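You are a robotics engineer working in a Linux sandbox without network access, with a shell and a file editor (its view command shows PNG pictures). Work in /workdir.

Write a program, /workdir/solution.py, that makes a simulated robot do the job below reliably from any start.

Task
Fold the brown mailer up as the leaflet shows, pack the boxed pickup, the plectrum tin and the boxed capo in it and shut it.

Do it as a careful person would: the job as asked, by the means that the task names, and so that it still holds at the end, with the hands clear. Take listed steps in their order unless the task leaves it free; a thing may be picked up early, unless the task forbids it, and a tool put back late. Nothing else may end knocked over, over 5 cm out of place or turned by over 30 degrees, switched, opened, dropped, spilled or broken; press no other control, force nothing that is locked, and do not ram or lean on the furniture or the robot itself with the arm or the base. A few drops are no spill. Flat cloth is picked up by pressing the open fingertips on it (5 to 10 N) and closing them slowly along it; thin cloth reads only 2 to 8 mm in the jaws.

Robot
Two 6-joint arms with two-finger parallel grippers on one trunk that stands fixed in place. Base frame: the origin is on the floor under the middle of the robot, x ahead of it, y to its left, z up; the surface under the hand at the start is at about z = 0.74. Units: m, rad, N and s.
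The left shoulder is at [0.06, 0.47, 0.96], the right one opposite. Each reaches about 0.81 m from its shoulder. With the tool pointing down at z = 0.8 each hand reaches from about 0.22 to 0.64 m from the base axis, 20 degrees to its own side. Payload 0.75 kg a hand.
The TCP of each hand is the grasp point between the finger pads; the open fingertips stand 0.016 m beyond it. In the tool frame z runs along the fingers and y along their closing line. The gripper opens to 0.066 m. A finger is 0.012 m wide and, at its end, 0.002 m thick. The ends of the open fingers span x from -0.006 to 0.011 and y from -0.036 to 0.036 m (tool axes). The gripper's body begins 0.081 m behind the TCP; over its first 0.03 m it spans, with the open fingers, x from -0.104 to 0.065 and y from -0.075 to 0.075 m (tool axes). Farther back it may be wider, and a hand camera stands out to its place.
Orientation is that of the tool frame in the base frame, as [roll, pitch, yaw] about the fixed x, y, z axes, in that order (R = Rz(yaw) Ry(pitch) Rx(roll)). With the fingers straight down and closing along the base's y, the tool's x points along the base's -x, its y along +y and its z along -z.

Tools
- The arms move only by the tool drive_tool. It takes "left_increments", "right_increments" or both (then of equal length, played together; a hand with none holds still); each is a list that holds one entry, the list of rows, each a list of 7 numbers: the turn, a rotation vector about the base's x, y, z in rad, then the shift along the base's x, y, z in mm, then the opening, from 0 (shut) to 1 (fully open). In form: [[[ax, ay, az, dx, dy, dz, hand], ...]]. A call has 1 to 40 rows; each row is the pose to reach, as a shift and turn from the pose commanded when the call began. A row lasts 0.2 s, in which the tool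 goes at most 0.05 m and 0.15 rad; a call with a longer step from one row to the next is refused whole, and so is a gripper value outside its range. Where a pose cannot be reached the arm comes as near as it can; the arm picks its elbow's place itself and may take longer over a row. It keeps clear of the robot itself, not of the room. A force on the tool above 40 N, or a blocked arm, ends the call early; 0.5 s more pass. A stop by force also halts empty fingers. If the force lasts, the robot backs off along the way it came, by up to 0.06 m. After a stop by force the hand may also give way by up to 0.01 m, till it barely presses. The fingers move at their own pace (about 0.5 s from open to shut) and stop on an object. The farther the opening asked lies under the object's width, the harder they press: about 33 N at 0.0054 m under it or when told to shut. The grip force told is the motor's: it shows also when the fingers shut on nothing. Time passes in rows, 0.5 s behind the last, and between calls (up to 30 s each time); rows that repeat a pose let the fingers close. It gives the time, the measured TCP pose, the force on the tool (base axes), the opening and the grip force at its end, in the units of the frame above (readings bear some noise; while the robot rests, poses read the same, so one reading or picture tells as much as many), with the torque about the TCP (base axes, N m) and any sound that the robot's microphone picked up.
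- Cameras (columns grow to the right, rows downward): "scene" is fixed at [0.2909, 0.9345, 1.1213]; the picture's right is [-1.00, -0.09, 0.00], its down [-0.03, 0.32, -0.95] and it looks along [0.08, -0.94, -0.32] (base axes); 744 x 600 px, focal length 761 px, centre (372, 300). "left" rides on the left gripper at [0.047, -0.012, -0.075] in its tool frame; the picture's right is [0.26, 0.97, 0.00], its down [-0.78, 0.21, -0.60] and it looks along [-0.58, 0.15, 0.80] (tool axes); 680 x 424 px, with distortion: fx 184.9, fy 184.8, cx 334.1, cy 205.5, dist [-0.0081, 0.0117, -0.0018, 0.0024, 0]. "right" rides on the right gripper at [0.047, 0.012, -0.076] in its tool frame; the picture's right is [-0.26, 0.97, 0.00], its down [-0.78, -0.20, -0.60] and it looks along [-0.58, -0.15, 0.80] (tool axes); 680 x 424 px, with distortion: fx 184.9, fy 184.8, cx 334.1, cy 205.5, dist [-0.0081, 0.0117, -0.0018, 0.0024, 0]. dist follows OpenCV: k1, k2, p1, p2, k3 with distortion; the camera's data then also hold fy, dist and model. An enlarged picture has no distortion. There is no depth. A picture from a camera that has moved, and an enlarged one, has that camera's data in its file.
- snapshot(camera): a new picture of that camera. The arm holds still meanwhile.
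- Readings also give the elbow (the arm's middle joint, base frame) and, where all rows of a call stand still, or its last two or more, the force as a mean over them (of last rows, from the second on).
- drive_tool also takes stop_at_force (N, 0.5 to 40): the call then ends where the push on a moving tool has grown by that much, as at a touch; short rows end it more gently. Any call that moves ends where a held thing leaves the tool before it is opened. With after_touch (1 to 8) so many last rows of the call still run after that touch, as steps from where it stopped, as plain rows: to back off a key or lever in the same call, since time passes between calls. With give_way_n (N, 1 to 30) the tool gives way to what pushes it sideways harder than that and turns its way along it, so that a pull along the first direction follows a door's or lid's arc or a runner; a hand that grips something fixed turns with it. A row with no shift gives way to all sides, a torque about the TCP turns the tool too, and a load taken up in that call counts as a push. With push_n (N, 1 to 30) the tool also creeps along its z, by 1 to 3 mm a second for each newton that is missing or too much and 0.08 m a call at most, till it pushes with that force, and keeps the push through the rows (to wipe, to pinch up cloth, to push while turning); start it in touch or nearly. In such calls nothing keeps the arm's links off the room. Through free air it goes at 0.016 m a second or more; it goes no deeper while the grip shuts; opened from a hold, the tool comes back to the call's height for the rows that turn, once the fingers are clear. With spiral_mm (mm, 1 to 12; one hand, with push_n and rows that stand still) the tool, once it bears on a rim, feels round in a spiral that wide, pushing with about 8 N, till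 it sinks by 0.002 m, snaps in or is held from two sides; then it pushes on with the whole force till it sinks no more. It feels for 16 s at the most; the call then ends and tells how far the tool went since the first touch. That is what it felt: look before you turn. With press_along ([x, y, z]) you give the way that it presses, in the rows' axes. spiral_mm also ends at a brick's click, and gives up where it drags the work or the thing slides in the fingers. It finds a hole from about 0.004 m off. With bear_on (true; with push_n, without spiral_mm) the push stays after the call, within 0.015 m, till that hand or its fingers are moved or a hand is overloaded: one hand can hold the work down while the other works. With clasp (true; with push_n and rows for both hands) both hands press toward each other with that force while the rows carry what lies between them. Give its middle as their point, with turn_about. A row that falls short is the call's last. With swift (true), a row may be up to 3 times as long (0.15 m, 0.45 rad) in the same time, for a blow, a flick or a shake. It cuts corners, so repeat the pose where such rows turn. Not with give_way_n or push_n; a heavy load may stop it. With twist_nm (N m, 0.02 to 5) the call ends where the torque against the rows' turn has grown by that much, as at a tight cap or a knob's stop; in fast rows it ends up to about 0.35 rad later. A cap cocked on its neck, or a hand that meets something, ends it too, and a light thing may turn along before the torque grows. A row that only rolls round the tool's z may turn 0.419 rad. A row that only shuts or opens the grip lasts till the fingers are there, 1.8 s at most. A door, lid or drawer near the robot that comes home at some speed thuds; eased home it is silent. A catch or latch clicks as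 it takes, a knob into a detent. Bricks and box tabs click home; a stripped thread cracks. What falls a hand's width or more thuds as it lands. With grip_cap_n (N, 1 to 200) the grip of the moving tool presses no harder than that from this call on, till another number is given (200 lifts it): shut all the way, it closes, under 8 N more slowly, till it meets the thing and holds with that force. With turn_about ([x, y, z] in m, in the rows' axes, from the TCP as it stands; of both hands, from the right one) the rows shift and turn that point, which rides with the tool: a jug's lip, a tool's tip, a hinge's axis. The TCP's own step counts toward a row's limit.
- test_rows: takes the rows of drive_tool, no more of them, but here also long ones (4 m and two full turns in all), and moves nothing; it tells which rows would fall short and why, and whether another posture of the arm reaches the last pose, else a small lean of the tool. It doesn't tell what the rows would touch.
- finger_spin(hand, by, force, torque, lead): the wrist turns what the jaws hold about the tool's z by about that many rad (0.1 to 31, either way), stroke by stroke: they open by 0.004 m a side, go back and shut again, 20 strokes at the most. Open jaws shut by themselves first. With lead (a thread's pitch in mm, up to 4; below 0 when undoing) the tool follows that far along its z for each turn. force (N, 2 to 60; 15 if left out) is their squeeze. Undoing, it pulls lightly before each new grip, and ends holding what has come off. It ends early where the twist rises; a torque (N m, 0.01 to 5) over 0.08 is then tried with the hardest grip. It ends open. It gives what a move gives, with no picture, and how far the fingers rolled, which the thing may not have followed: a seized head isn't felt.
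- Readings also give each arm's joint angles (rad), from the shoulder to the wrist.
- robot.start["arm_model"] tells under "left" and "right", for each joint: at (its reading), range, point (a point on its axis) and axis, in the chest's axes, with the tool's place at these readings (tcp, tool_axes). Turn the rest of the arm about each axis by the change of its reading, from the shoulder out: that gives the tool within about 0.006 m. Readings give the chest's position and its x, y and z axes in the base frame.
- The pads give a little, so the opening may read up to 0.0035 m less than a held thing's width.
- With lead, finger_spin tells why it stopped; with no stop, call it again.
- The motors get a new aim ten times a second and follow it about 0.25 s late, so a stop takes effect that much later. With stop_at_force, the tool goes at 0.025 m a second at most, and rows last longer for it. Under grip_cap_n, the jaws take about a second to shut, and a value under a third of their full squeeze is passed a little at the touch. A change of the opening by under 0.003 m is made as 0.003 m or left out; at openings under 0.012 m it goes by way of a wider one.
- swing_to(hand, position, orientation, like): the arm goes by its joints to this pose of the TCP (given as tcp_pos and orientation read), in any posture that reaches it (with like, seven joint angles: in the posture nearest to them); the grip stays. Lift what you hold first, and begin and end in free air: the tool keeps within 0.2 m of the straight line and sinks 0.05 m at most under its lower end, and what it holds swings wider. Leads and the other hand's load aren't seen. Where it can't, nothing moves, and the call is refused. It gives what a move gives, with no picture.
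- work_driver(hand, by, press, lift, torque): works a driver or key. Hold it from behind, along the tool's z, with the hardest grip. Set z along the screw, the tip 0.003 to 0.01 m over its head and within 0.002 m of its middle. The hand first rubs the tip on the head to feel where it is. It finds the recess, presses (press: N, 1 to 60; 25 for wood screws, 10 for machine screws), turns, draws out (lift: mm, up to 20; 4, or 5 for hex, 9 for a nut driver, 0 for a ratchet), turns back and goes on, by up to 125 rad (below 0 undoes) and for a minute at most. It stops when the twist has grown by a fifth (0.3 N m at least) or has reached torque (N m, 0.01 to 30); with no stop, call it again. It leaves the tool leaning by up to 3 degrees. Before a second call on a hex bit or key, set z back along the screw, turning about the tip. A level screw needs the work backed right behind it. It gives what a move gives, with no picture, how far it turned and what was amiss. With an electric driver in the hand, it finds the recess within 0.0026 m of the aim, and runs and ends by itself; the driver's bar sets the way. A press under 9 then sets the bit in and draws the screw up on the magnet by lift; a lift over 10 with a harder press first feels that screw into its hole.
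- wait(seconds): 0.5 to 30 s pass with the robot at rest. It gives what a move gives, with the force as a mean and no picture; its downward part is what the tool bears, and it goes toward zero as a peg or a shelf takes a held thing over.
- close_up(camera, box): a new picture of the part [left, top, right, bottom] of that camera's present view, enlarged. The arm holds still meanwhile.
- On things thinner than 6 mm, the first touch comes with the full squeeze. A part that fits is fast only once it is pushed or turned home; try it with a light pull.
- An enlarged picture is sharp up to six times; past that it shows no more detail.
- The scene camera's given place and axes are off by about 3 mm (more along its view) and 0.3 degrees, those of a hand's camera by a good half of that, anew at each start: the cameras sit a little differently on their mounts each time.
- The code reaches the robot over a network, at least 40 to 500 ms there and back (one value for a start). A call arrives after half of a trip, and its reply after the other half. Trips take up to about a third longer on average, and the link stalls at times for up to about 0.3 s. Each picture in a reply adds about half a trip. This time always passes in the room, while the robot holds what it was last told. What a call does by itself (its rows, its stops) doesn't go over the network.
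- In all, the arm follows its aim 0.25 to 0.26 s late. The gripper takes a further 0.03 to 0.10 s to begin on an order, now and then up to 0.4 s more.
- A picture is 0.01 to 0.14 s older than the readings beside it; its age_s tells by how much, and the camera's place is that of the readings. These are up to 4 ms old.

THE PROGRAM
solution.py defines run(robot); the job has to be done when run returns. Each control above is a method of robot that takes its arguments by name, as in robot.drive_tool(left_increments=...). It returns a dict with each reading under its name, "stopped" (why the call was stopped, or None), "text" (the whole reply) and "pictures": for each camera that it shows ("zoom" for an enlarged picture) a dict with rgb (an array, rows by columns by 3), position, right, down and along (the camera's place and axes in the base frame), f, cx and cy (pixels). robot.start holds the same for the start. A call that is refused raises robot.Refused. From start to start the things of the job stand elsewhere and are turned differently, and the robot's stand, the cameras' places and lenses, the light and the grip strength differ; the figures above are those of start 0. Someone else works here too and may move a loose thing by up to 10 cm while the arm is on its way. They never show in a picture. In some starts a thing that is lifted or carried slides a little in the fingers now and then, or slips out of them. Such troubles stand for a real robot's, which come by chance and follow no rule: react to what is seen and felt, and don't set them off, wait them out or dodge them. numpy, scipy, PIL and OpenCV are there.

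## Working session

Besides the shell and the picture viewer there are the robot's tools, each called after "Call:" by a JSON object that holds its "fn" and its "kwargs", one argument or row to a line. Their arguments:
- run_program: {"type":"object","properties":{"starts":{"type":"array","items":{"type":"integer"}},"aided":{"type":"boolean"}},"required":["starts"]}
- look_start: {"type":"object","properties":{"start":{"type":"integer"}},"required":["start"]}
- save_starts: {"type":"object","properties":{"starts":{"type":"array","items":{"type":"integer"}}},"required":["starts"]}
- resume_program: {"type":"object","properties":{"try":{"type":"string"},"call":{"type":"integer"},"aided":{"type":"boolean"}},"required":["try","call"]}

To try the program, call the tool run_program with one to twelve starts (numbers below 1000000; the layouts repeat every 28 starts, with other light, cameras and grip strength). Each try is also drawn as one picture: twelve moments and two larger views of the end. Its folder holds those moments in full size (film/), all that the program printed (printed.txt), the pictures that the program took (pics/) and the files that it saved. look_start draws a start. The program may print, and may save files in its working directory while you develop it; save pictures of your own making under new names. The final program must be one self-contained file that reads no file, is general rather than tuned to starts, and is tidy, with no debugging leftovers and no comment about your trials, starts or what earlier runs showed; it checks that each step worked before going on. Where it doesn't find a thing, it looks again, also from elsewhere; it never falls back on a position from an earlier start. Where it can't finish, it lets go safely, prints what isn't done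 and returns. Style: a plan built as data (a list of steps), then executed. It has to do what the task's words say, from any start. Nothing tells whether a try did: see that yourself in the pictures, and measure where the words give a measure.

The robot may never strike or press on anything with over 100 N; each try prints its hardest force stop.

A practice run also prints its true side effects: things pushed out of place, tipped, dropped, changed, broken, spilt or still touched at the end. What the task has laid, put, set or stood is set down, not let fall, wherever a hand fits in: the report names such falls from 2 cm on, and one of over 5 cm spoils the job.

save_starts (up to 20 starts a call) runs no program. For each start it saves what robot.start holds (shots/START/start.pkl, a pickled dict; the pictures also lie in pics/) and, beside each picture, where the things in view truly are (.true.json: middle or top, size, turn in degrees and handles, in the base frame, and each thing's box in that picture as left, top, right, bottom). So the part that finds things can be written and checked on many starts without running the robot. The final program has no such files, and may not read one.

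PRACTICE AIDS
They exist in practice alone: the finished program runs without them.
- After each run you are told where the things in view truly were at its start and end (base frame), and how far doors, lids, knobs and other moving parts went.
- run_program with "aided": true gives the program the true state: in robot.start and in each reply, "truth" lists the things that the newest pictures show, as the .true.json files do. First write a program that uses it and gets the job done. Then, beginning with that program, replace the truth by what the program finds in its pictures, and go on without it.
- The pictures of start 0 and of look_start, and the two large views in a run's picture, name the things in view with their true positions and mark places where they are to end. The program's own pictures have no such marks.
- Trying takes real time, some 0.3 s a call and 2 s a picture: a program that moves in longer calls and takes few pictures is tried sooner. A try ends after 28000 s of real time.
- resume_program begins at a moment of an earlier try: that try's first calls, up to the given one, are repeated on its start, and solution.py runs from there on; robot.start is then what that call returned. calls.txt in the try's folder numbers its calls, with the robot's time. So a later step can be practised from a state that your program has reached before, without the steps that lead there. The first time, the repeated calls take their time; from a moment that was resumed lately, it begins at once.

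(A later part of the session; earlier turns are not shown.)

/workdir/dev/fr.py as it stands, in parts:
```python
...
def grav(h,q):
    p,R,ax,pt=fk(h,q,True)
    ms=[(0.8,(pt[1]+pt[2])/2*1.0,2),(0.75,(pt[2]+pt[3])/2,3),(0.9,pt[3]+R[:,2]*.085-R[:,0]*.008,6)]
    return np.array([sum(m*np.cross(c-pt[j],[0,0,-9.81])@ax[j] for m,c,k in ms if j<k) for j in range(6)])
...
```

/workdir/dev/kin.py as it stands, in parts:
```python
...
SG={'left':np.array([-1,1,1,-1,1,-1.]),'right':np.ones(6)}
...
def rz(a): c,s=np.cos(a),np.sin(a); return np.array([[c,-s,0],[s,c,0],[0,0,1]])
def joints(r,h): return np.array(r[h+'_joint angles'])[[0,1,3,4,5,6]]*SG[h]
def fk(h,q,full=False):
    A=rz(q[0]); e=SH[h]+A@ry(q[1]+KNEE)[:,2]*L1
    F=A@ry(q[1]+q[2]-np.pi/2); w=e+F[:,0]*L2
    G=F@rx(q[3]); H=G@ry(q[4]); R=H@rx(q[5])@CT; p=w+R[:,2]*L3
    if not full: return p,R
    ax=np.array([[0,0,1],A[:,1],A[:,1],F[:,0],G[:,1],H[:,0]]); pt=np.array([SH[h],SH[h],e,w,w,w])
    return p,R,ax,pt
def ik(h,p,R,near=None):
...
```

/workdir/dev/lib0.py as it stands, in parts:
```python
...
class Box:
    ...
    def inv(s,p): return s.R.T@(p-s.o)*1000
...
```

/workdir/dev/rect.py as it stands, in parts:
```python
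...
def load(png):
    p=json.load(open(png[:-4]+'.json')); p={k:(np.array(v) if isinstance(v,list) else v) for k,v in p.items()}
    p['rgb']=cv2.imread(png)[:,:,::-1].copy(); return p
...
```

```bash
cd /workdir
cat > /tmp/k.py <<'E'
import sys; sys.path.insert(0,'dev')
from kin import *
np.set_printoptions(precision=2,suppress=True,linewidth=200)
kp=np.array([43,265,227,78,37,10.4])
def K(h,q,tipl):
    p,R,ax,pt=fk(h,q,True); J=np.cross(ax,p+R@tipl-pt).T; return np.linalg.inv(J/kp@J.T)/1000
q=np.array([0.913, 0.621,  1.724, 0.007, 0.787, 0.908])*SG['left']
print(K('left',q,[0,0,.016]), K('left',q,[0,0,.016])@[.4,-.7,9])
R=np.array([[-0.992546, 0.078336, -0.093357], [0.121869, 0.637996, -0.760334], [0.0, -0.766044, -0.642788]])
q=ik('left',np.array([.345,.39,.777]),R); print(q); Kk=K('left',q,[0,.033,.016]); Rb=rz(np.radians(-7))
for e,F in(([-5.2,11.9,13],[-7.1,16.9,25.8]),([2.2,20,13],[-2.5,17.3,24]),([15.7,33.5,13],[4.9,23.5,19.1]),([6,26.4,0],[7,18.4,-6.5]),([5.5,23.6,1.5],[7.2,16.3,-3.7])): print(Kk@Rb@e,F)
E
python3 /tmp/k.py
```

```text
[[ 0.36 -0.2  -0.32]
 [-0.2   0.47  0.41]
 [-0.32  0.41  1.5 ]] [-2.57  3.32 13.09]
[ 0.23  0.54  2.24 -0.99  1.04  1.18]
[-9.67 13.07 25.12] [-7.1, 16.9, 25.8]
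[-5.77 14.54 25.79] [-2.5, 17.3, 24]
[ 1.64 16.56 26.6 ] [4.9, 23.5, 19.1]
[-1.24 11.73  7.19] [7, 18.4, -6.5]
[-1.35 10.99  8.67] [7.2, 16.3, -3.7]
```

```bash
cd /workdir; mkdir -p src
cat > src/a_core.py <<'E'
"""Fold the brown mailer, pack the pickup, the tin and the capo, and shut it.

Lengths are in millimetres, forces in newtons, and angles in degrees except those of joints.
The mailer's own axes are u (towards the lid), v (to the left) and w (up from the table).
"""
import itertools
from collections import namedtuple

import cv2
import numpy as np
from scipy.spatial.transform import Rotation

TABLE = 740.0
SIDES = {"left": 1, "right": -1}
OTHER = {"left": "right", "right": "left"}
UP = np.array([0.0, 0.0, 1.0])


class Failed(Exception):
    """A step could not be carried out."""


# ------------------------------------------------------------------ geometry

def vec(*numbers):
    return np.array(numbers, float)


def unit(v):
    return np.asarray(v, float) / np.linalg.norm(v)


def sind(a):
    return np.sin(np.radians(a))


def cosd(a):
    return np.cos(np.radians(a))


def rot_x(a):
    c, s = np.cos(a), np.sin(a)
    return np.array([[1, 0, 0], [0, c, -s], [0, s, c]])


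def rot_y(a):
    c, s = np.cos(a), np.sin(a)
    return np.array([[c, 0, s], [0, 1, 0], [-s, 0, c]])


def rot_z(a):
    c, s = np.cos(a), np.sin(a)
    return np.array([[c, -s, 0], [s, c, 0], [0, 0, 1]])


def rot_exp(v):
    return cv2.Rodrigues(np.asarray(v, float))[0]


def rot_log(matrix):
    return Rotation.from_matrix(matrix).as_rotvec()


def attitude(azimuth, lean, closing):
    """Tool axes of a hand that leans towards an azimuth, its jaws closing along another one."""
    z = -vec(cosd(azimuth) * sind(lean), sind(azimuth) * sind(lean), cosd(lean))
    x = unit(np.cross(vec(cosd(closing), sind(closing), 0), z))
    return np.stack([x, np.cross(z, x), z], axis=1)


# ------------------------------------------------------------------ the arms

JAWS = 66.0
TIP = vec(2, 0, 16)
STIFFNESS = vec(50, 265, 227, 78, 37, 10.4) * 1e3
SAG = vec(0, 3.0, 1.6, 14, 8, 0) * 1e-6
FRICTION = vec(2.2, 4.0, 4.5, 2.0, 2.5, 2.0) * 1e-3
FRICTION_PER_LOAD = vec(0, 1.2, 0.4, 0, 0, 0) * 1e-6
HAND_IN_LINK = np.array([[0, 0, 1.0], [0, 1, 0], [-1, 0, 0]])
REAL_JOINTS = [0, 1, 3, 4, 5, 6]

# A place for the point between the fingertips, with the opening and the force to press with.
Way = namedtuple("Way", "pos rot gap force", defaults=(0.0, np.zeros(3)))


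class Arm:
    """Kinematics of one arm, its calibration, and what it has last been told."""

    def __init__(self, name, start):
        model = start["arm_model"][name]
        points = np.array(model["point"]) * 1000
        self.name = name
        self.sign = vec(-1, 1, 1, -1, 1, -1) if name == "left" else np.ones(6)
        self.shoulder = np.array(start["chest position"]) * 1000 + points[1]
        upper = points[3] - points[1]
        self.upper = np.linalg.norm(upper)
        self.fore = np.linalg.norm(points[5] - points[3])
        self.hand = np.linalg.norm(np.array(model["tcp"]) * 1000 - points[5])
        outward = np.cross(model["axis"][1], UP)
        self.crook = np.arctan2(upper @ outward, upper[2]) - model["at"][1]
        self.limits = np.array(model["range"])[REAL_JOINTS].T + [[0.06], [-0.06]]
        self.offset = np.zeros(6)
        self.tool_shift = np.zeros(3)
        self.bias = np.zeros(6)
        self.sliding = np.zeros(6)
        self.read(start)
        self.goal = self.joints
        self.sent = self.chain(self.joints)[:2]
        self.way = Way(*self.tip(self.joints), JAWS)

    def read(self, reply):
        self.joints = np.array(reply[self.name + "_joint angles"])[REAL_JOINTS] * self.sign
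        self.gap = reply[self.name + "_finger_gap"] * 1000
        self.tcp = (np.array(reply[self.name + "_tcp_pos"]) * 1000,
                    Rotation.from_euler("xyz", reply[self.name + "_orientation"]).as_matrix())

    def chain(self, q):
        """TCP, tool axes, joint axes and joint points at the joint angles q."""
        waist = rot_z(q[0])
        elbow = self.shoulder + waist @ rot_y(q[1] + self.crook)[:, 2] * self.upper
        fore = waist @ rot_y(q[1] + q[2] - np.pi / 2)
        wrist = elbow + fore[:, 0] * self.fore
        rolled = fore @ rot_x(q[3])
        bent = rolled @ rot_y(q[4])
        rot = bent @ rot_x(q[5]) @ HAND_IN_LINK
        axes = np.array([UP, waist[:, 1], waist[:, 1], fore[:, 0], rolled[:, 1], bent[:, 0]])
        points = np.array([self.shoulder, self.shoulder, elbow, wrist, wrist, wrist])
        return wrist + rot[:, 2] * self.hand, rot, axes, points

    def tip(self, q=None):
        """True pose of the point between the fingertips at motor angles q (the present ones)."""
        pos, rot = self.chain((self.joints if q is None else q) + self.offset)[:2]
        return pos + rot @ (TIP + self.tool_shift), rot

    def solve(self, way, near=None):
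        """Motor angles that put the fingertips at a way point, or None."""
        reach = way.pos - way.rot @ (TIP + self.tool_shift + UP * self.hand) - self.shoulder
        radius = np.hypot(reach[0], reach[1])
        cosine = (reach @ reach - self.upper ** 2 - self.fore ** 2) / (2 * self.upper * self.fore)
        if abs(cosine) > 0.992:
            return None
        bend = np.arccos(cosine)
        waist = np.arctan2(reach[1], reach[0])
        lift = (np.arctan2(radius, reach[2]) - self.crook
                - np.arctan2(self.fore * np.sin(bend), self.upper + self.fore * cosine))
        elbow = bend + self.crook
        m = (rot_z(waist) @ rot_y(lift + elbow - np.pi / 2)).T @ way.rot @ HAND_IN_LINK.T
        roll, pitch = np.arctan2(m[1, 0], -m[2, 0]), np.arccos(np.clip(m[0, 0], -1, 1))
        spin = np.arctan2(m[0, 1], m[0, 2])
        wrists = [(roll, pitch, spin),
                  (roll - np.pi * np.sign(roll), -pitch, spin - np.pi * np.sign(spin))]
        options = [vec(waist, lift, elbow, *wrist) - self.offset for wrist in wrists]
        options = [q for q in options if np.all(q > self.limits[0]) and np.all(q < self.limits[1])]
        if near is not None:
            options.sort(key=lambda q: np.abs(q - near).sum())
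        return options[0] if options else None

    def aim(self, q, force):
        """Angles to command so that the soft joints come to rest at q, pressing with force."""
        pos, rot, axes, points = self.chain(q)
        masses = ((7.85, (points[1] + points[2]) / 2, 2), (7.35, (points[2] + points[3]) / 2, 3),
                  (8.8, points[3] + rot @ vec(-8, 0, 85), 6))
        weight = np.zeros(6)
        for newtons, centre, carriers in masses:
            weight[:carriers] -= (newtons * np.cross(axes, centre - points)[:, 2])[:carriers]
        pressing = np.cross(axes, pos + rot @ TIP - points) @ force
        friction = FRICTION + FRICTION_PER_LOAD * np.abs(weight)
        return q + self.bias - SAG * weight + friction * self.sliding + pressing / STIFFNESS

    def cartesian(self, ways, speed, turn):
        """Stations (angles, way) a fifth of a second apart on straight lines through ways."""
        stations, q, last = [], self.goal, self.way
        for way in ways:
            spin = rot_log(way.rot @ last.rot.T)
            count = int(np.ceil(max(np.linalg.norm(way.pos - last.pos) / (speed / 5),
                                    np.degrees(np.linalg.norm(spin)) / (turn / 5),
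                                    np.linalg.norm(way.force - last.force) / 2.5,
                                    abs(way.gap - last.gap) / 16, 1)))
            for t in np.arange(1, count + 1) / count:
                between = Way(last.pos + t * (way.pos - last.pos), rot_exp(t * spin) @ last.rot,
                              last.gap + t * (way.gap - last.gap),
                              last.force + t * (way.force - last.force))
                q = self.solve(between, q)
                if q is None:
                    raise Failed(f"the {self.name} hand cannot reach {between.pos.round()}")
                stations.append((q, between))
            last = way
        return stations

    def jointwise(self, postures, gap):
        """Stations on straight lines in joint space through postures."""
        stations, last = [], self.goal
        for q in postures:
            poses = [self.tip(last + t * (q - last)) for t in np.linspace(0, 1, 7)]
            count = int(np.ceil(max(max(np.linalg.norm(b[0] - a[0]) / 38,
                                        np.linalg.norm(rot_log(b[1] @ a[1].T)) / 0.13)
                                    for a, b in zip(poses, poses[1:])) * 6 + 1e-6))
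            count = max(count, int(np.abs(q - last).max() / 0.2) + 1)
            for t in np.arange(1, count + 1) / count:
                between = last + t * (q - last)
                stations.append((between, Way(*self.tip(between), gap)))
            last = q
        return stations

    def commands(self, stations):
        """TCP poses and openings to send for stations, each within a row's reach of the last."""
        poses, (pos, rot) = [], self.sent
        for q, way in stations:
            self.sliding = np.clip(self.sliding + (q - self.goal) / 0.003, -1, 1)
            self.goal, self.way = q, way
            new_pos, new_rot = self.chain(self.aim(q, way.force))[:2]
            spin = rot_log(new_rot @ rot.T)
            count = int(max(np.linalg.norm(new_pos - pos) / 49, np.linalg.norm(spin) / 0.147)) + 1
            poses += [(pos + t * (new_pos - pos), rot_exp(t * spin) @ rot, way.gap)
                      for t in np.arange(1, count + 1) / count]
            pos, rot = new_pos, new_rot
        return poses


class Rig:
    """Both arms behind the robot's controls."""

    def __init__(self, robot):
        self.robot = robot
        self.arms = {name: Arm(name, robot.start) for name in SIDES}
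        self.reply = robot.start

    def take(self, reply):
        self.reply = reply
        for arm in self.arms.values():
            arm.read(reply)

    def swing(self, name, q):
        """Go to a posture by an absolute command, which tells what the arm is aiming at."""
        arm = self.arms[name]
        arm.sliding, arm.bias = np.sign(q - arm.joints), np.zeros(6)
        arm.sent = arm.chain(arm.aim(q, np.zeros(3)))[:2]
        self.take(self.robot.swing_to(
            hand=name, position=(arm.sent[0] / 1000).tolist(),
            orientation=Rotation.from_matrix(arm.sent[1]).as_euler("xyz").tolist(),
            like=np.insert(q * arm.sign, 2, 0).tolist()))
        arm.goal, arm.way = q, Way(*arm.tip(q), arm.way.gap)

    def play(self, stations, rest=1, **options):
        """Send the stations of one or both arms, then stand still for some rows."""
        poses = {name: self.arms[name].commands(part) for name, part in stations.items()}
        total = max(map(len, poses.values())) + rest
        for first in range(0, total, 40):
            rows = {}
            for name, part in poses.items():
                arm = self.arms[name]
                chunk = [part[min(i, len(part) - 1)] for i in range(first, min(first + 40, total))]
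                rows[name + "_increments"] = [[
                    [*rot_log(rot @ arm.sent[1].T).tolist(), *(pos - arm.sent[0]).tolist(),
                     float(np.clip(gap / JAWS, 0, 1))] for pos, rot, gap in chunk]]
                arm.sent = chunk[-1][:2]
            self.take(self.robot.drive_tool(**rows, **options))
            if self.reply["stopped"]:
                raise Failed(self.reply["stopped"])

    def follow(self, name, ways, speed=60, turn=35, **options):
        self.play({name: self.arms[name].cartesian(ways, speed, turn)}, **options)

    def trim(self, name):
        """With the hand in free air: take out what is left of the joints' tracking error."""
        arm = self.arms[name]
        if np.linalg.norm(arm.tip()[0] - arm.way.pos) > 1.2:
            goal, way = arm.goal, arm.way
            arm.bias = arm.bias + goal - arm.joints
            arm.goal = arm.joints
            self.play({name: [(goal, way)]})
E
cat > src/b_model.py <<'E'


# ------------------------------------------------------------------ the mailer

CARD = 2.6
Panel = namedtuple("Panel", "parent pivot axis outline")


def make_panels():
    """The die-cut blank: each panel's outline and crease, as it lies flat."""
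    def mirrored(points):
        return [(u, -v) for u, v in reversed(points)]

    def whole(half):
        return half + mirrored(half)

    panels = {
        "base": (None, (0, 0), (0, 0), whole([(61.5, 98.2), (-61.5, 98.2)])),
        "front": ("base", (-61.5, 0), (0, 1),
                  whole([(-61.5, 94.8), (-132.2, 94.8), (-132.2, 10.5), (-123, 5)])),
        "back": ("base", (61.5, 0), (0, -1), whole([(132.4, 94.8), (61.5, 94.8)])),
        "lid": ("back", (132.4, 0), (0, -1), whole([(252, 86.8), (132.4, 86.8)])),
        "tuck": ("lid", (252, 0), (0, -1),
                 whole([(315.9, 60), (313, 71), (305, 79), (294, 81.8), (252, 81.8)])),
    }
    ear = [(65, 94.8), (130, 94.8), (128.2, 126), (114.9, 151.2), (67, 151.2), (65, 147)]
    wing = [(135, 86.8), (245, 86.8), (223.2, 147.7), (185.4, 147.7), (170, 138.5), (157, 127.5),
            (143, 111), (137, 98)]
    for side, s in SIDES.items():
        for name, parent, crease, outline in (
                ("front ear", "front", 94.8, [(-u, v) for u, v in reversed(ear)]),
                ("back ear", "back", 94.8, ear),
                ("wing", "lid", 86.8, wing),
                ("outer", "base", 98.2, [(-63, 98.2), (63, 98.2), (63, 169.4), (-63, 169.4)]),
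                ("top", side + " outer", 169.4,
                 [(-59, 169.4), (59, 169.4), (59, 176.3), (-59, 176.3)]),
                ("inner", side + " top", 176.3,
                 [(-59, 176.3), (59, 176.3), (55.7, 243.3), (-55.7, 243.3)])):
            panels[f"{side} {name}"] = (parent, (0, s * crease), (s, 0),
                                        outline if s > 0 else mirrored(outline))
    return {name: Panel(parent, vec(*pivot, 0), vec(*axis, 0), np.array(outline, float))
            for name, (parent, pivot, axis, outline) in panels.items()}


PANELS = make_panels()
NAMES = list(PANELS)
CREASES = NAMES[1:]


class Mailer(dict):
    """The mailer's place on the table (x, y, yaw) and the angle of each crease."""

    def but(self, changes):
        return Mailer({**self, **changes})

    @property
    def rot(self):
        return rot_z(np.radians(self["yaw"]))

    def point(self, *uvw):
        return vec(self["x"], self["y"], TABLE) + self.rot @ vec(*uvw)

    def local(self, pos):
        return (pos - self.point(0, 0, 0)) @ self.rot

    def frames(self):
        """For each panel, the rotation and shift that carry its flat outline to where it is."""
        frames = {"base": (self.rot, self.point(0, 0, CARD / 2))}
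        for name in CREASES:
            panel = PANELS[name]
            rot, pos = frames[panel.parent]
            turned = rot @ rot_exp(panel.axis * np.radians(self[name]))
            frames[name] = (turned, pos + (rot - turned) @ panel.pivot)
        return (np.array([frames[name][0] for name in NAMES]),
                np.array([frames[name][1] for name in NAMES]))

    def on(self, name, u, v, height=0.0):
        """Where the point (u, v) of the flat blank is now, taken as part of a panel."""
        rots, shifts = self.frames()
        return rots[NAMES.index(name)] @ vec(u, v, height) + shifts[NAMES.index(name)]


def flat_mailer(x, y, yaw):
    return Mailer(dict.fromkeys(CREASES, 0.0), x=x, y=y, yaw=yaw)
E
python3 - <<'E'
import pickle,numpy as np
exec(open('/workdir/src/a_core.py').read()+open('/workdir/src/b_model.py').read())
for s in (0,5,11):
  st=pickle.load(open(f'/workdir/shots/{s}/start.pkl','rb'))
  for h in SIDES:
    a=Arm(h,st); print(a.shoulder,a.upper,a.fore,a.hand,a.crook,a.chain(a.joints)[0]-a.tcp[0],np.abs(a.solve(a.way)-a.joints).max())
for n,p in PANELS.items(): print(n,np.sign(cv2.contourArea(p.outline.astype(np.float32),True)),end='; ')
E
```

```text
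[ 59.9 470.  960. ] 305.8485572959271 300.02513228061406 199.72894131797725 0.1960070817694497 [-0.20889928 -0.00088007  0.02709632] 6.661338147750939e-16
[  59.9 -470.   960. ] 305.8166934619495 299.9488122996989 199.81666597158502 0.1959608259665302 [-0.37596919  0.01594388  0.03861919] 2.220446049250313e-16
[ 60. 470. 960.] 305.84841016425116 299.990799858929 199.831053642821 0.1961974014632184 [-0.09250202  0.28781546 -0.38890525] 8.881784197001252e-16
[  60. -470.  960.] 305.8637932152153 299.91760535186995 199.82006906214403 0.19600217882888796 [-0.08301194 -0.04910921  0.10826171] 1.1102230246251565e-16
[ 59.9 469.9 960.1] 305.8048070256581 300.03889747831033 199.72889125011434 0.19605958188727257 [0.02580575 0.09804901 0.12944985] 2.220446049250313e-16
[  59.9 -470.1  960.1] 305.85725428702847 299.9516461031678 199.72826540076895 0.19602094824176503 [-0.28116821 -0.00172252 -0.2348194 ] 4.440892098500626e-16
base 1.0; front 1.0; back 1.0; lid 1.0; tuck 1.0; left front ear 1.0; left back ear 1.0; left wing 1.0; left outer 1.0; left top 1.0; left inner 1.0; right front ear 1.0; right back ear 1.0; right wing 1.0; right outer 1.0; right top 1.0; right inner 1.0; 
```

```bash
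cd /workdir && ls -la . src dev runs | head -100
```

```text
.:
total 44
drwxr-xr-x  8 agent agent 4096 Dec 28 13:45 .
drwxr-xr-x 22 root  root  4096 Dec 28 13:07 ..
drwxr-xr-x  2 agent agent 4096 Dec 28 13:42 dev
drwxr-xr-x  2 agent agent 4096 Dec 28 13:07 pics
drwxr-xr-x 11 agent agent 4096 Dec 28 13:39 runs
drwxr-xr-x 30 agent agent 4096 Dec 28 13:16 shots
-rw-r--r--  1 agent agent 6928 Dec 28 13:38 solution.py
drwxr-xr-x  2 agent agent 4096 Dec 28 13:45 src
drwxr-xr-x  3 agent agent 4096 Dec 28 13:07 start0

dev:
total 16396
drwxr-xr-x 2 agent agent    4096 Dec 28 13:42 .
drwxr-xr-x 8 agent agent    4096 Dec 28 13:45 ..
-rw-r--r-- 1 agent agent    3184 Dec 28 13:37 cal.py
-rw-r--r-- 1 agent agent    1622 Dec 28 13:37 cal2.py
-rw-r--r-- 1 agent agent    1031 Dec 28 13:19 e1.py
-rw-r--r-- 1 agent agent     786 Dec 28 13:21 e2.py
-rw-r--r-- 1 agent agent    2033 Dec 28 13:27 e3.py
-rw-r--r-- 1 agent agent    1133 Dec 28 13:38 e4.py
-rw-r--r-- 1 agent agent    1362 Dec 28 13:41 fr.py
-rw-r--r-- 1 agent agent     672 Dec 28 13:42 fr2.py
-rw-r--r-- 1 agent agent    1089 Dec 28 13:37 ft.py
-rw-r--r-- 1 agent agent    1736 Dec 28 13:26 kin.py
-rw-r--r-- 1 agent agent 3319894 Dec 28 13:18 leaf.png
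-rw-r--r-- 1 agent agent    4059 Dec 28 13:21 lib0.py
-rw-r--r-- 1 agent agent 1081816 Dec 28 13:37 m.png
-rw-r--r-- 1 agent agent    1432 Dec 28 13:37 model.py
-rw-r--r-- 1 agent agent     642 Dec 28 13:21 mont.py
-rw-r--r-- 1 agent agent     686 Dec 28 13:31 mos.py
-rw-r--r-- 1 agent agent 2111016 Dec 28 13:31 mosaic.png
-rw-r--r-- 1 agent agent 2589395 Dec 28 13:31 r.png
-rw-r--r-- 1 agent agent    2478 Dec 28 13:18 rect.py
-rw-r--r-- 1 agent agent     947 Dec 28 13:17 sheet.py
-rw-r--r-- 1 agent agent 3144234 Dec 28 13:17 sheet0.png
-rw-r--r-- 1 agent agent 3321615 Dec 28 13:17 sheet12.png
-rw-r--r-- 1 agent agent 1128706 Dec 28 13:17 sheet24.png
-rw-r--r-- 1 agent agent     873 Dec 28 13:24 top.py

runs:
total 44
drwxr-xr-x 11 agent agent 4096 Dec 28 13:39 .
drwxr-xr-x  8 agent agent 4096 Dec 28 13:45 ..
drwxr-xr-x  4 agent agent 4096 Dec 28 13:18 003_start18
drwxr-xr-x  4 agent agent 4096 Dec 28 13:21 004_start0
drwxr-xr-x  4 agent agent 4096 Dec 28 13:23 005_start0
drwxr-xr-x  4 agent agent 4096 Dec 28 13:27 006_start11
drwxr-xr-x  4 agent agent 4096 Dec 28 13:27 007_start11
drwxr-xr-x  4 agent agent 4096 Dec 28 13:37 008_start11
drwxr-xr-x  4 agent agent 4096 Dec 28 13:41 009_start0
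drwxr-xr-x  4 agent agent 4096 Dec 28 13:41 009_start11
drwxr-xr-x  4 agent agent 4096 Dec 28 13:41 009_start17

src:
total 24
drwxr-xr-x 2 agent agent  4096 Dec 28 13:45 .
drwxr-xr-x 8 agent agent  4096 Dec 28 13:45 ..
-rw-r--r-- 1 agent agent 11833 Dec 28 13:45 a_core.py
-rw-r--r-- 1 agent agent  3478 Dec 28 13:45 b_model.py
```

```bash
cd /workdir && cat src/a_core.py && cat src/b_model.py
```

```text
"""Fold the brown mailer, pack the pickup, the tin and the capo, and shut it.

Lengths are in millimetres, forces in newtons, and angles in degrees except those of joints.
The mailer's own axes are u (towards the lid), v (to the left) and w (up from the table).
"""
import itertools
from collections import namedtuple

import cv2
import numpy as np
from scipy.spatial.transform import Rotation

TABLE = 740.0
SIDES = {"left": 1, "right": -1}
OTHER = {"left": "right", "right": "left"}
UP = np.array([0.0, 0.0, 1.0])


class Failed(Exception):
    """A step could not be carried out."""


# ------------------------------------------------------------------ geometry

def vec(*numbers):
    return np.array(numbers, float)


def unit(v):
    return np.asarray(v, float) / np.linalg.norm(v)


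def sind(a):
    return np.sin(np.radians(a))


def cosd(a):
    return np.cos(np.radians(a))


def rot_x(a):
    c, s = np.cos(a), np.sin(a)
    return np.array([[1, 0, 0], [0, c, -s], [0, s, c]])


def rot_y(a):
    c, s = np.cos(a), np.sin(a)
    return np.array([[c, 0, s], [0, 1, 0], [-s, 0, c]])


def rot_z(a):
    c, s = np.cos(a), np.sin(a)
    return np.array([[c, -s, 0], [s, c, 0], [0, 0, 1]])


def rot_exp(v):
    return cv2.Rodrigues(np.asarray(v, float))[0]


def rot_log(matrix):
    return Rotation.from_matrix(matrix).as_rotvec()


def attitude(azimuth, lean, closing):
    """Tool axes of a hand that leans towards an azimuth, its jaws closing along another one."""
    z = -vec(cosd(azimuth) * sind(lean), sind(azimuth) * sind(lean), cosd(lean))
    x = unit(np.cross(vec(cosd(closing), sind(closing), 0), z))
    return np.stack([x, np.cross(z, x), z], axis=1)


# ------------------------------------------------------------------ the arms

JAWS = 66.0
TIP = vec(2, 0, 16)
STIFFNESS = vec(50, 265, 227, 78, 37, 10.4) * 1e3
SAG = vec(0, 3.0, 1.6, 14, 8, 0) * 1e-6
FRICTION = vec(2.2, 4.0, 4.5, 2.0, 2.5, 2.0) * 1e-3
FRICTION_PER_LOAD = vec(0, 1.2, 0.4, 0, 0, 0) * 1e-6
HAND_IN_LINK = np.array([[0, 0, 1.0], [0, 1, 0], [-1, 0, 0]])
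REAL_JOINTS = [0, 1, 3, 4, 5, 6]

# A place for the point between the fingertips, with the opening and the force to press with.
Way = namedtuple("Way", "pos rot gap force", defaults=(0.0, np.zeros(3)))


class Arm:
    """Kinematics of one arm, its calibration, and what it has last been told."""

    def __init__(self, name, start):
        model = start["arm_model"][name]
        points = np.array(model["point"]) * 1000
        self.name = name
        self.sign = vec(-1, 1, 1, -1, 1, -1) if name == "left" else np.ones(6)
        self.shoulder = np.array(start["chest position"]) * 1000 + points[1]
        upper = points[3] - points[1]
        self.upper = np.linalg.norm(upper)
        self.fore = np.linalg.norm(points[5] - points[3])
        self.hand = np.linalg.norm(np.array(model["tcp"]) * 1000 - points[5])
        outward = np.cross(model["axis"][1], UP)
        self.crook = np.arctan2(upper @ outward, upper[2]) - model["at"][1]
        self.limits = np.array(model["range"])[REAL_JOINTS].T + [[0.06], [-0.06]]
        self.offset = np.zeros(6)
        self.tool_shift = np.zeros(3)
        self.bias = np.zeros(6)
        self.sliding = np.zeros(6)
        self.read(start)
        self.goal = self.joints
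        self.sent = self.chain(self.joints)[:2]
        self.way = Way(*self.tip(self.joints), JAWS)

    def read(self, reply):
        self.joints = np.array(reply[self.name + "_joint angles"])[REAL_JOINTS] * self.sign
        self.gap = reply[self.name + "_finger_gap"] * 1000
        self.tcp = (np.array(reply[self.name + "_tcp_pos"]) * 1000,
                    Rotation.from_euler("xyz", reply[self.name + "_orientation"]).as_matrix())

    def chain(self, q):
        """TCP, tool axes, joint axes and joint points at the joint angles q."""
        waist = rot_z(q[0])
        elbow = self.shoulder + waist @ rot_y(q[1] + self.crook)[:, 2] * self.upper
        fore = waist @ rot_y(q[1] + q[2] - np.pi / 2)
        wrist = elbow + fore[:, 0] * self.fore
        rolled = fore @ rot_x(q[3])
        bent = rolled @ rot_y(q[4])
        rot = bent @ rot_x(q[5]) @ HAND_IN_LINK
        axes = np.array([UP, waist[:, 1], waist[:, 1], fore[:, 0], rolled[:, 1], bent[:, 0]])
        points = np.array([self.shoulder, self.shoulder, elbow, wrist, wrist, wrist])
        return wrist + rot[:, 2] * self.hand, rot, axes, points

    def tip(self, q=None):
        """True pose of the point between the fingertips at motor angles q (the present ones)."""
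        pos, rot = self.chain((self.joints if q is None else q) + self.offset)[:2]
        return pos + rot @ (TIP + self.tool_shift), rot

    def solve(self, way, near=None):
        """Motor angles that put the fingertips at a way point, or None."""
        reach = way.pos - way.rot @ (TIP + self.tool_shift + UP * self.hand) - self.shoulder
        radius = np.hypot(reach[0], reach[1])
        cosine = (reach @ reach - self.upper ** 2 - self.fore ** 2) / (2 * self.upper * self.fore)
        if abs(cosine) > 0.992:
            return None
        bend = np.arccos(cosine)
        waist = np.arctan2(reach[1], reach[0])
        lift = (np.arctan2(radius, reach[2]) - self.crook
                - np.arctan2(self.fore * np.sin(bend), self.upper + self.fore * cosine))
        elbow = bend + self.crook
        m = (rot_z(waist) @ rot_y(lift + elbow - np.pi / 2)).T @ way.rot @ HAND_IN_LINK.T
        roll, pitch = np.arctan2(m[1, 0], -m[2, 0]), np.arccos(np.clip(m[0, 0], -1, 1))
        spin = np.arctan2(m[0, 1], m[0, 2])
        wrists = [(roll, pitch, spin),
                  (roll - np.pi * np.sign(roll), -pitch, spin - np.pi * np.sign(spin))]
        options = [vec(waist, lift, elbow, *wrist) - self.offset for wrist in wrists]
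        options = [q for q in options if np.all(q > self.limits[0]) and np.all(q < self.limits[1])]
        if near is not None:
            options.sort(key=lambda q: np.abs(q - near).sum())
        return options[0] if options else None

    def aim(self, q, force):
        """Angles to command so that the soft joints come to rest at q, pressing with force."""
        pos, rot, axes, points = self.chain(q)
        masses = ((7.85, (points[1] + points[2]) / 2, 2), (7.35, (points[2] + points[3]) / 2, 3),
                  (8.8, points[3] + rot @ vec(-8, 0, 85), 6))
        weight = np.zeros(6)
        for newtons, centre, carriers in masses:
            weight[:carriers] -= (newtons * np.cross(axes, centre - points)[:, 2])[:carriers]
        pressing = np.cross(axes, pos + rot @ TIP - points) @ force
        friction = FRICTION + FRICTION_PER_LOAD * np.abs(weight)
        return q + self.bias - SAG * weight + friction * self.sliding + pressing / STIFFNESS

    def cartesian(self, ways, speed, turn):
        """Stations (angles, way) a fifth of a second apart on straight lines through ways."""
        stations, q, last = [], self.goal, self.way
        for way in ways:
            spin = rot_log(way.rot @ last.rot.T)
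            count = int(np.ceil(max(np.linalg.norm(way.pos - last.pos) / (speed / 5),
                                    np.degrees(np.linalg.norm(spin)) / (turn / 5),
                                    np.linalg.norm(way.force - last.force) / 2.5,
                                    abs(way.gap - last.gap) / 16, 1)))
            for t in np.arange(1, count + 1) / count:
                between = Way(last.pos + t * (way.pos - last.pos), rot_exp(t * spin) @ last.rot,
                              last.gap + t * (way.gap - last.gap),
                              last.force + t * (way.force - last.force))
                q = self.solve(between, q)
                if q is None:
                    raise Failed(f"the {self.name} hand cannot reach {between.pos.round()}")
                stations.append((q, between))
            last = way
        return stations

    def jointwise(self, postures, gap):
        """Stations on straight lines in joint space through postures."""
        stations, last = [], self.goal
        for q in postures:
            poses = [self.tip(last + t * (q - last)) for t in np.linspace(0, 1, 7)]
            count = int(np.ceil(max(max(np.linalg.norm(b[0] - a[0]) / 38,
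                                        np.linalg.norm(rot_log(b[1] @ a[1].T)) / 0.13)
                                    for a, b in zip(poses, poses[1:])) * 6 + 1e-6))
            count = max(count, int(np.abs(q - last).max() / 0.2) + 1)
            for t in np.arange(1, count + 1) / count:
                between = last + t * (q - last)
                stations.append((between, Way(*self.tip(between), gap)))
            last = q
        return stations

    def commands(self, stations):
        """TCP poses and openings to send for stations, each within a row's reach of the last."""
        poses, (pos, rot) = [], self.sent
        for q, way in stations:
            self.sliding = np.clip(self.sliding + (q - self.goal) / 0.003, -1, 1)
            self.goal, self.way = q, way
            new_pos, new_rot = self.chain(self.aim(q, way.force))[:2]
            spin = rot_log(new_rot @ rot.T)
            count = int(max(np.linalg.norm(new_pos - pos) / 49, np.linalg.norm(spin) / 0.147)) + 1
            poses += [(pos + t * (new_pos - pos), rot_exp(t * spin) @ rot, way.gap)
                      for t in np.arange(1, count + 1) / count]
            pos, rot = new_pos, new_rot
        return poses


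class Rig:
    """Both arms behind the robot's controls."""

    def __init__(self, robot):
        self.robot = robot
        self.arms = {name: Arm(name, robot.start) for name in SIDES}
        self.reply = robot.start

    def take(self, reply):
        self.reply = reply
        for arm in self.arms.values():
            arm.read(reply)

    def swing(self, name, q):
        """Go to a posture by an absolute command, which tells what the arm is aiming at."""
        arm = self.arms[name]
        arm.sliding, arm.bias = np.sign(q - arm.joints), np.zeros(6)
        arm.sent = arm.chain(arm.aim(q, np.zeros(3)))[:2]
        self.take(self.robot.swing_to(
            hand=name, position=(arm.sent[0] / 1000).tolist(),
            orientation=Rotation.from_matrix(arm.sent[1]).as_euler("xyz").tolist(),
            like=np.insert(q * arm.sign, 2, 0).tolist()))
        arm.goal, arm.way = q, Way(*arm.tip(q), arm.way.gap)

    def play(self, stations, rest=1, **options):
        """Send the stations of one or both arms, then stand still for some rows."""
        poses = {name: self.arms[name].commands(part) for name, part in stations.items()}
        total = max(map(len, poses.values())) + rest
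        for first in range(0, total, 40):
            rows = {}
            for name, part in poses.items():
                arm = self.arms[name]
                chunk = [part[min(i, len(part) - 1)] for i in range(first, min(first + 40, total))]
                rows[name + "_increments"] = [[
                    [*rot_log(rot @ arm.sent[1].T).tolist(), *(pos - arm.sent[0]).tolist(),
                     float(np.clip(gap / JAWS, 0, 1))] for pos, rot, gap in chunk]]
                arm.sent = chunk[-1][:2]
            self.take(self.robot.drive_tool(**rows, **options))
            if self.reply["stopped"]:
                raise Failed(self.reply["stopped"])

    def follow(self, name, ways, speed=60, turn=35, **options):
        self.play({name: self.arms[name].cartesian(ways, speed, turn)}, **options)

    def trim(self, name):
        """With the hand in free air: take out what is left of the joints' tracking error."""
        arm = self.arms[name]
        if np.linalg.norm(arm.tip()[0] - arm.way.pos) > 1.2:
            goal, way = arm.goal, arm.way
            arm.bias = arm.bias + goal - arm.joints
            arm.goal = arm.joints
            self.play({name: [(goal, way)]})


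# ------------------------------------------------------------------ the mailer

CARD = 2.6
Panel = namedtuple("Panel", "parent pivot axis outline")


def make_panels():
    """The die-cut blank: each panel's outline and crease, as it lies flat."""
    def mirrored(points):
        return [(u, -v) for u, v in reversed(points)]

    def whole(half):
        return half + mirrored(half)

    panels = {
        "base": (None, (0, 0), (0, 0), whole([(61.5, 98.2), (-61.5, 98.2)])),
        "front": ("base", (-61.5, 0), (0, 1),
                  whole([(-61.5, 94.8), (-132.2, 94.8), (-132.2, 10.5), (-123, 5)])),
        "back": ("base", (61.5, 0), (0, -1), whole([(132.4, 94.8), (61.5, 94.8)])),
        "lid": ("back", (132.4, 0), (0, -1), whole([(252, 86.8), (132.4, 86.8)])),
        "tuck": ("lid", (252, 0), (0, -1),
                 whole([(315.9, 60), (313, 71), (305, 79), (294, 81.8), (252, 81.8)])),
    }
    ear = [(65, 94.8), (130, 94.8), (128.2, 126), (114.9, 151.2), (67, 151.2), (65, 147)]
    wing = [(135, 86.8), (245, 86.8), (223.2, 147.7), (185.4, 147.7), (170, 138.5), (157, 127.5),
            (143, 111), (137, 98)]
    for side, s in SIDES.items():
        for name, parent, crease, outline in (
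                ("front ear", "front", 94.8, [(-u, v) for u, v in reversed(ear)]),
                ("back ear", "back", 94.8, ear),
                ("wing", "lid", 86.8, wing),
                ("outer", "base", 98.2, [(-63, 98.2), (63, 98.2), (63, 169.4), (-63, 169.4)]),
                ("top", side + " outer", 169.4,
                 [(-59, 169.4), (59, 169.4), (59, 176.3), (-59, 176.3)]),
                ("inner", side + " top", 176.3,
                 [(-59, 176.3), (59, 176.3), (55.7, 243.3), (-55.7, 243.3)])):
            panels[f"{side} {name}"] = (parent, (0, s * crease), (s, 0),
                                        outline if s > 0 else mirrored(outline))
    return {name: Panel(parent, vec(*pivot, 0), vec(*axis, 0), np.array(outline, float))
            for name, (parent, pivot, axis, outline) in panels.items()}


PANELS = make_panels()
NAMES = list(PANELS)
CREASES = NAMES[1:]


class Mailer(dict):
    """The mailer's place on the table (x, y, yaw) and the angle of each crease."""

    def but(self, changes):
        return Mailer({**self, **changes})

    @property
    def rot(self):
        return rot_z(np.radians(self["yaw"]))

    def point(self, *uvw):
        return vec(self["x"], self["y"], TABLE) + self.rot @ vec(*uvw)

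    def local(self, pos):
        return (pos - self.point(0, 0, 0)) @ self.rot

    def frames(self):
        """For each panel, the rotation and shift that carry its flat outline to where it is."""
        frames = {"base": (self.rot, self.point(0, 0, CARD / 2))}
        for name in CREASES:
            panel = PANELS[name]
            rot, pos = frames[panel.parent]
            turned = rot @ rot_exp(panel.axis * np.radians(self[name]))
            frames[name] = (turned, pos + (rot - turned) @ panel.pivot)
        return (np.array([frames[name][0] for name in NAMES]),
                np.array([frames[name][1] for name in NAMES]))

    def on(self, name, u, v, height=0.0):
        """Where the point (u, v) of the flat blank is now, taken as part of a panel."""
        rots, shifts = self.frames()
        return rots[NAMES.index(name)] @ vec(u, v, height) + shifts[NAMES.index(name)]


def flat_mailer(x, y, yaw):
    return Mailer(dict.fromkeys(CREASES, 0.0), x=x, y=y, yaw=yaw)
```

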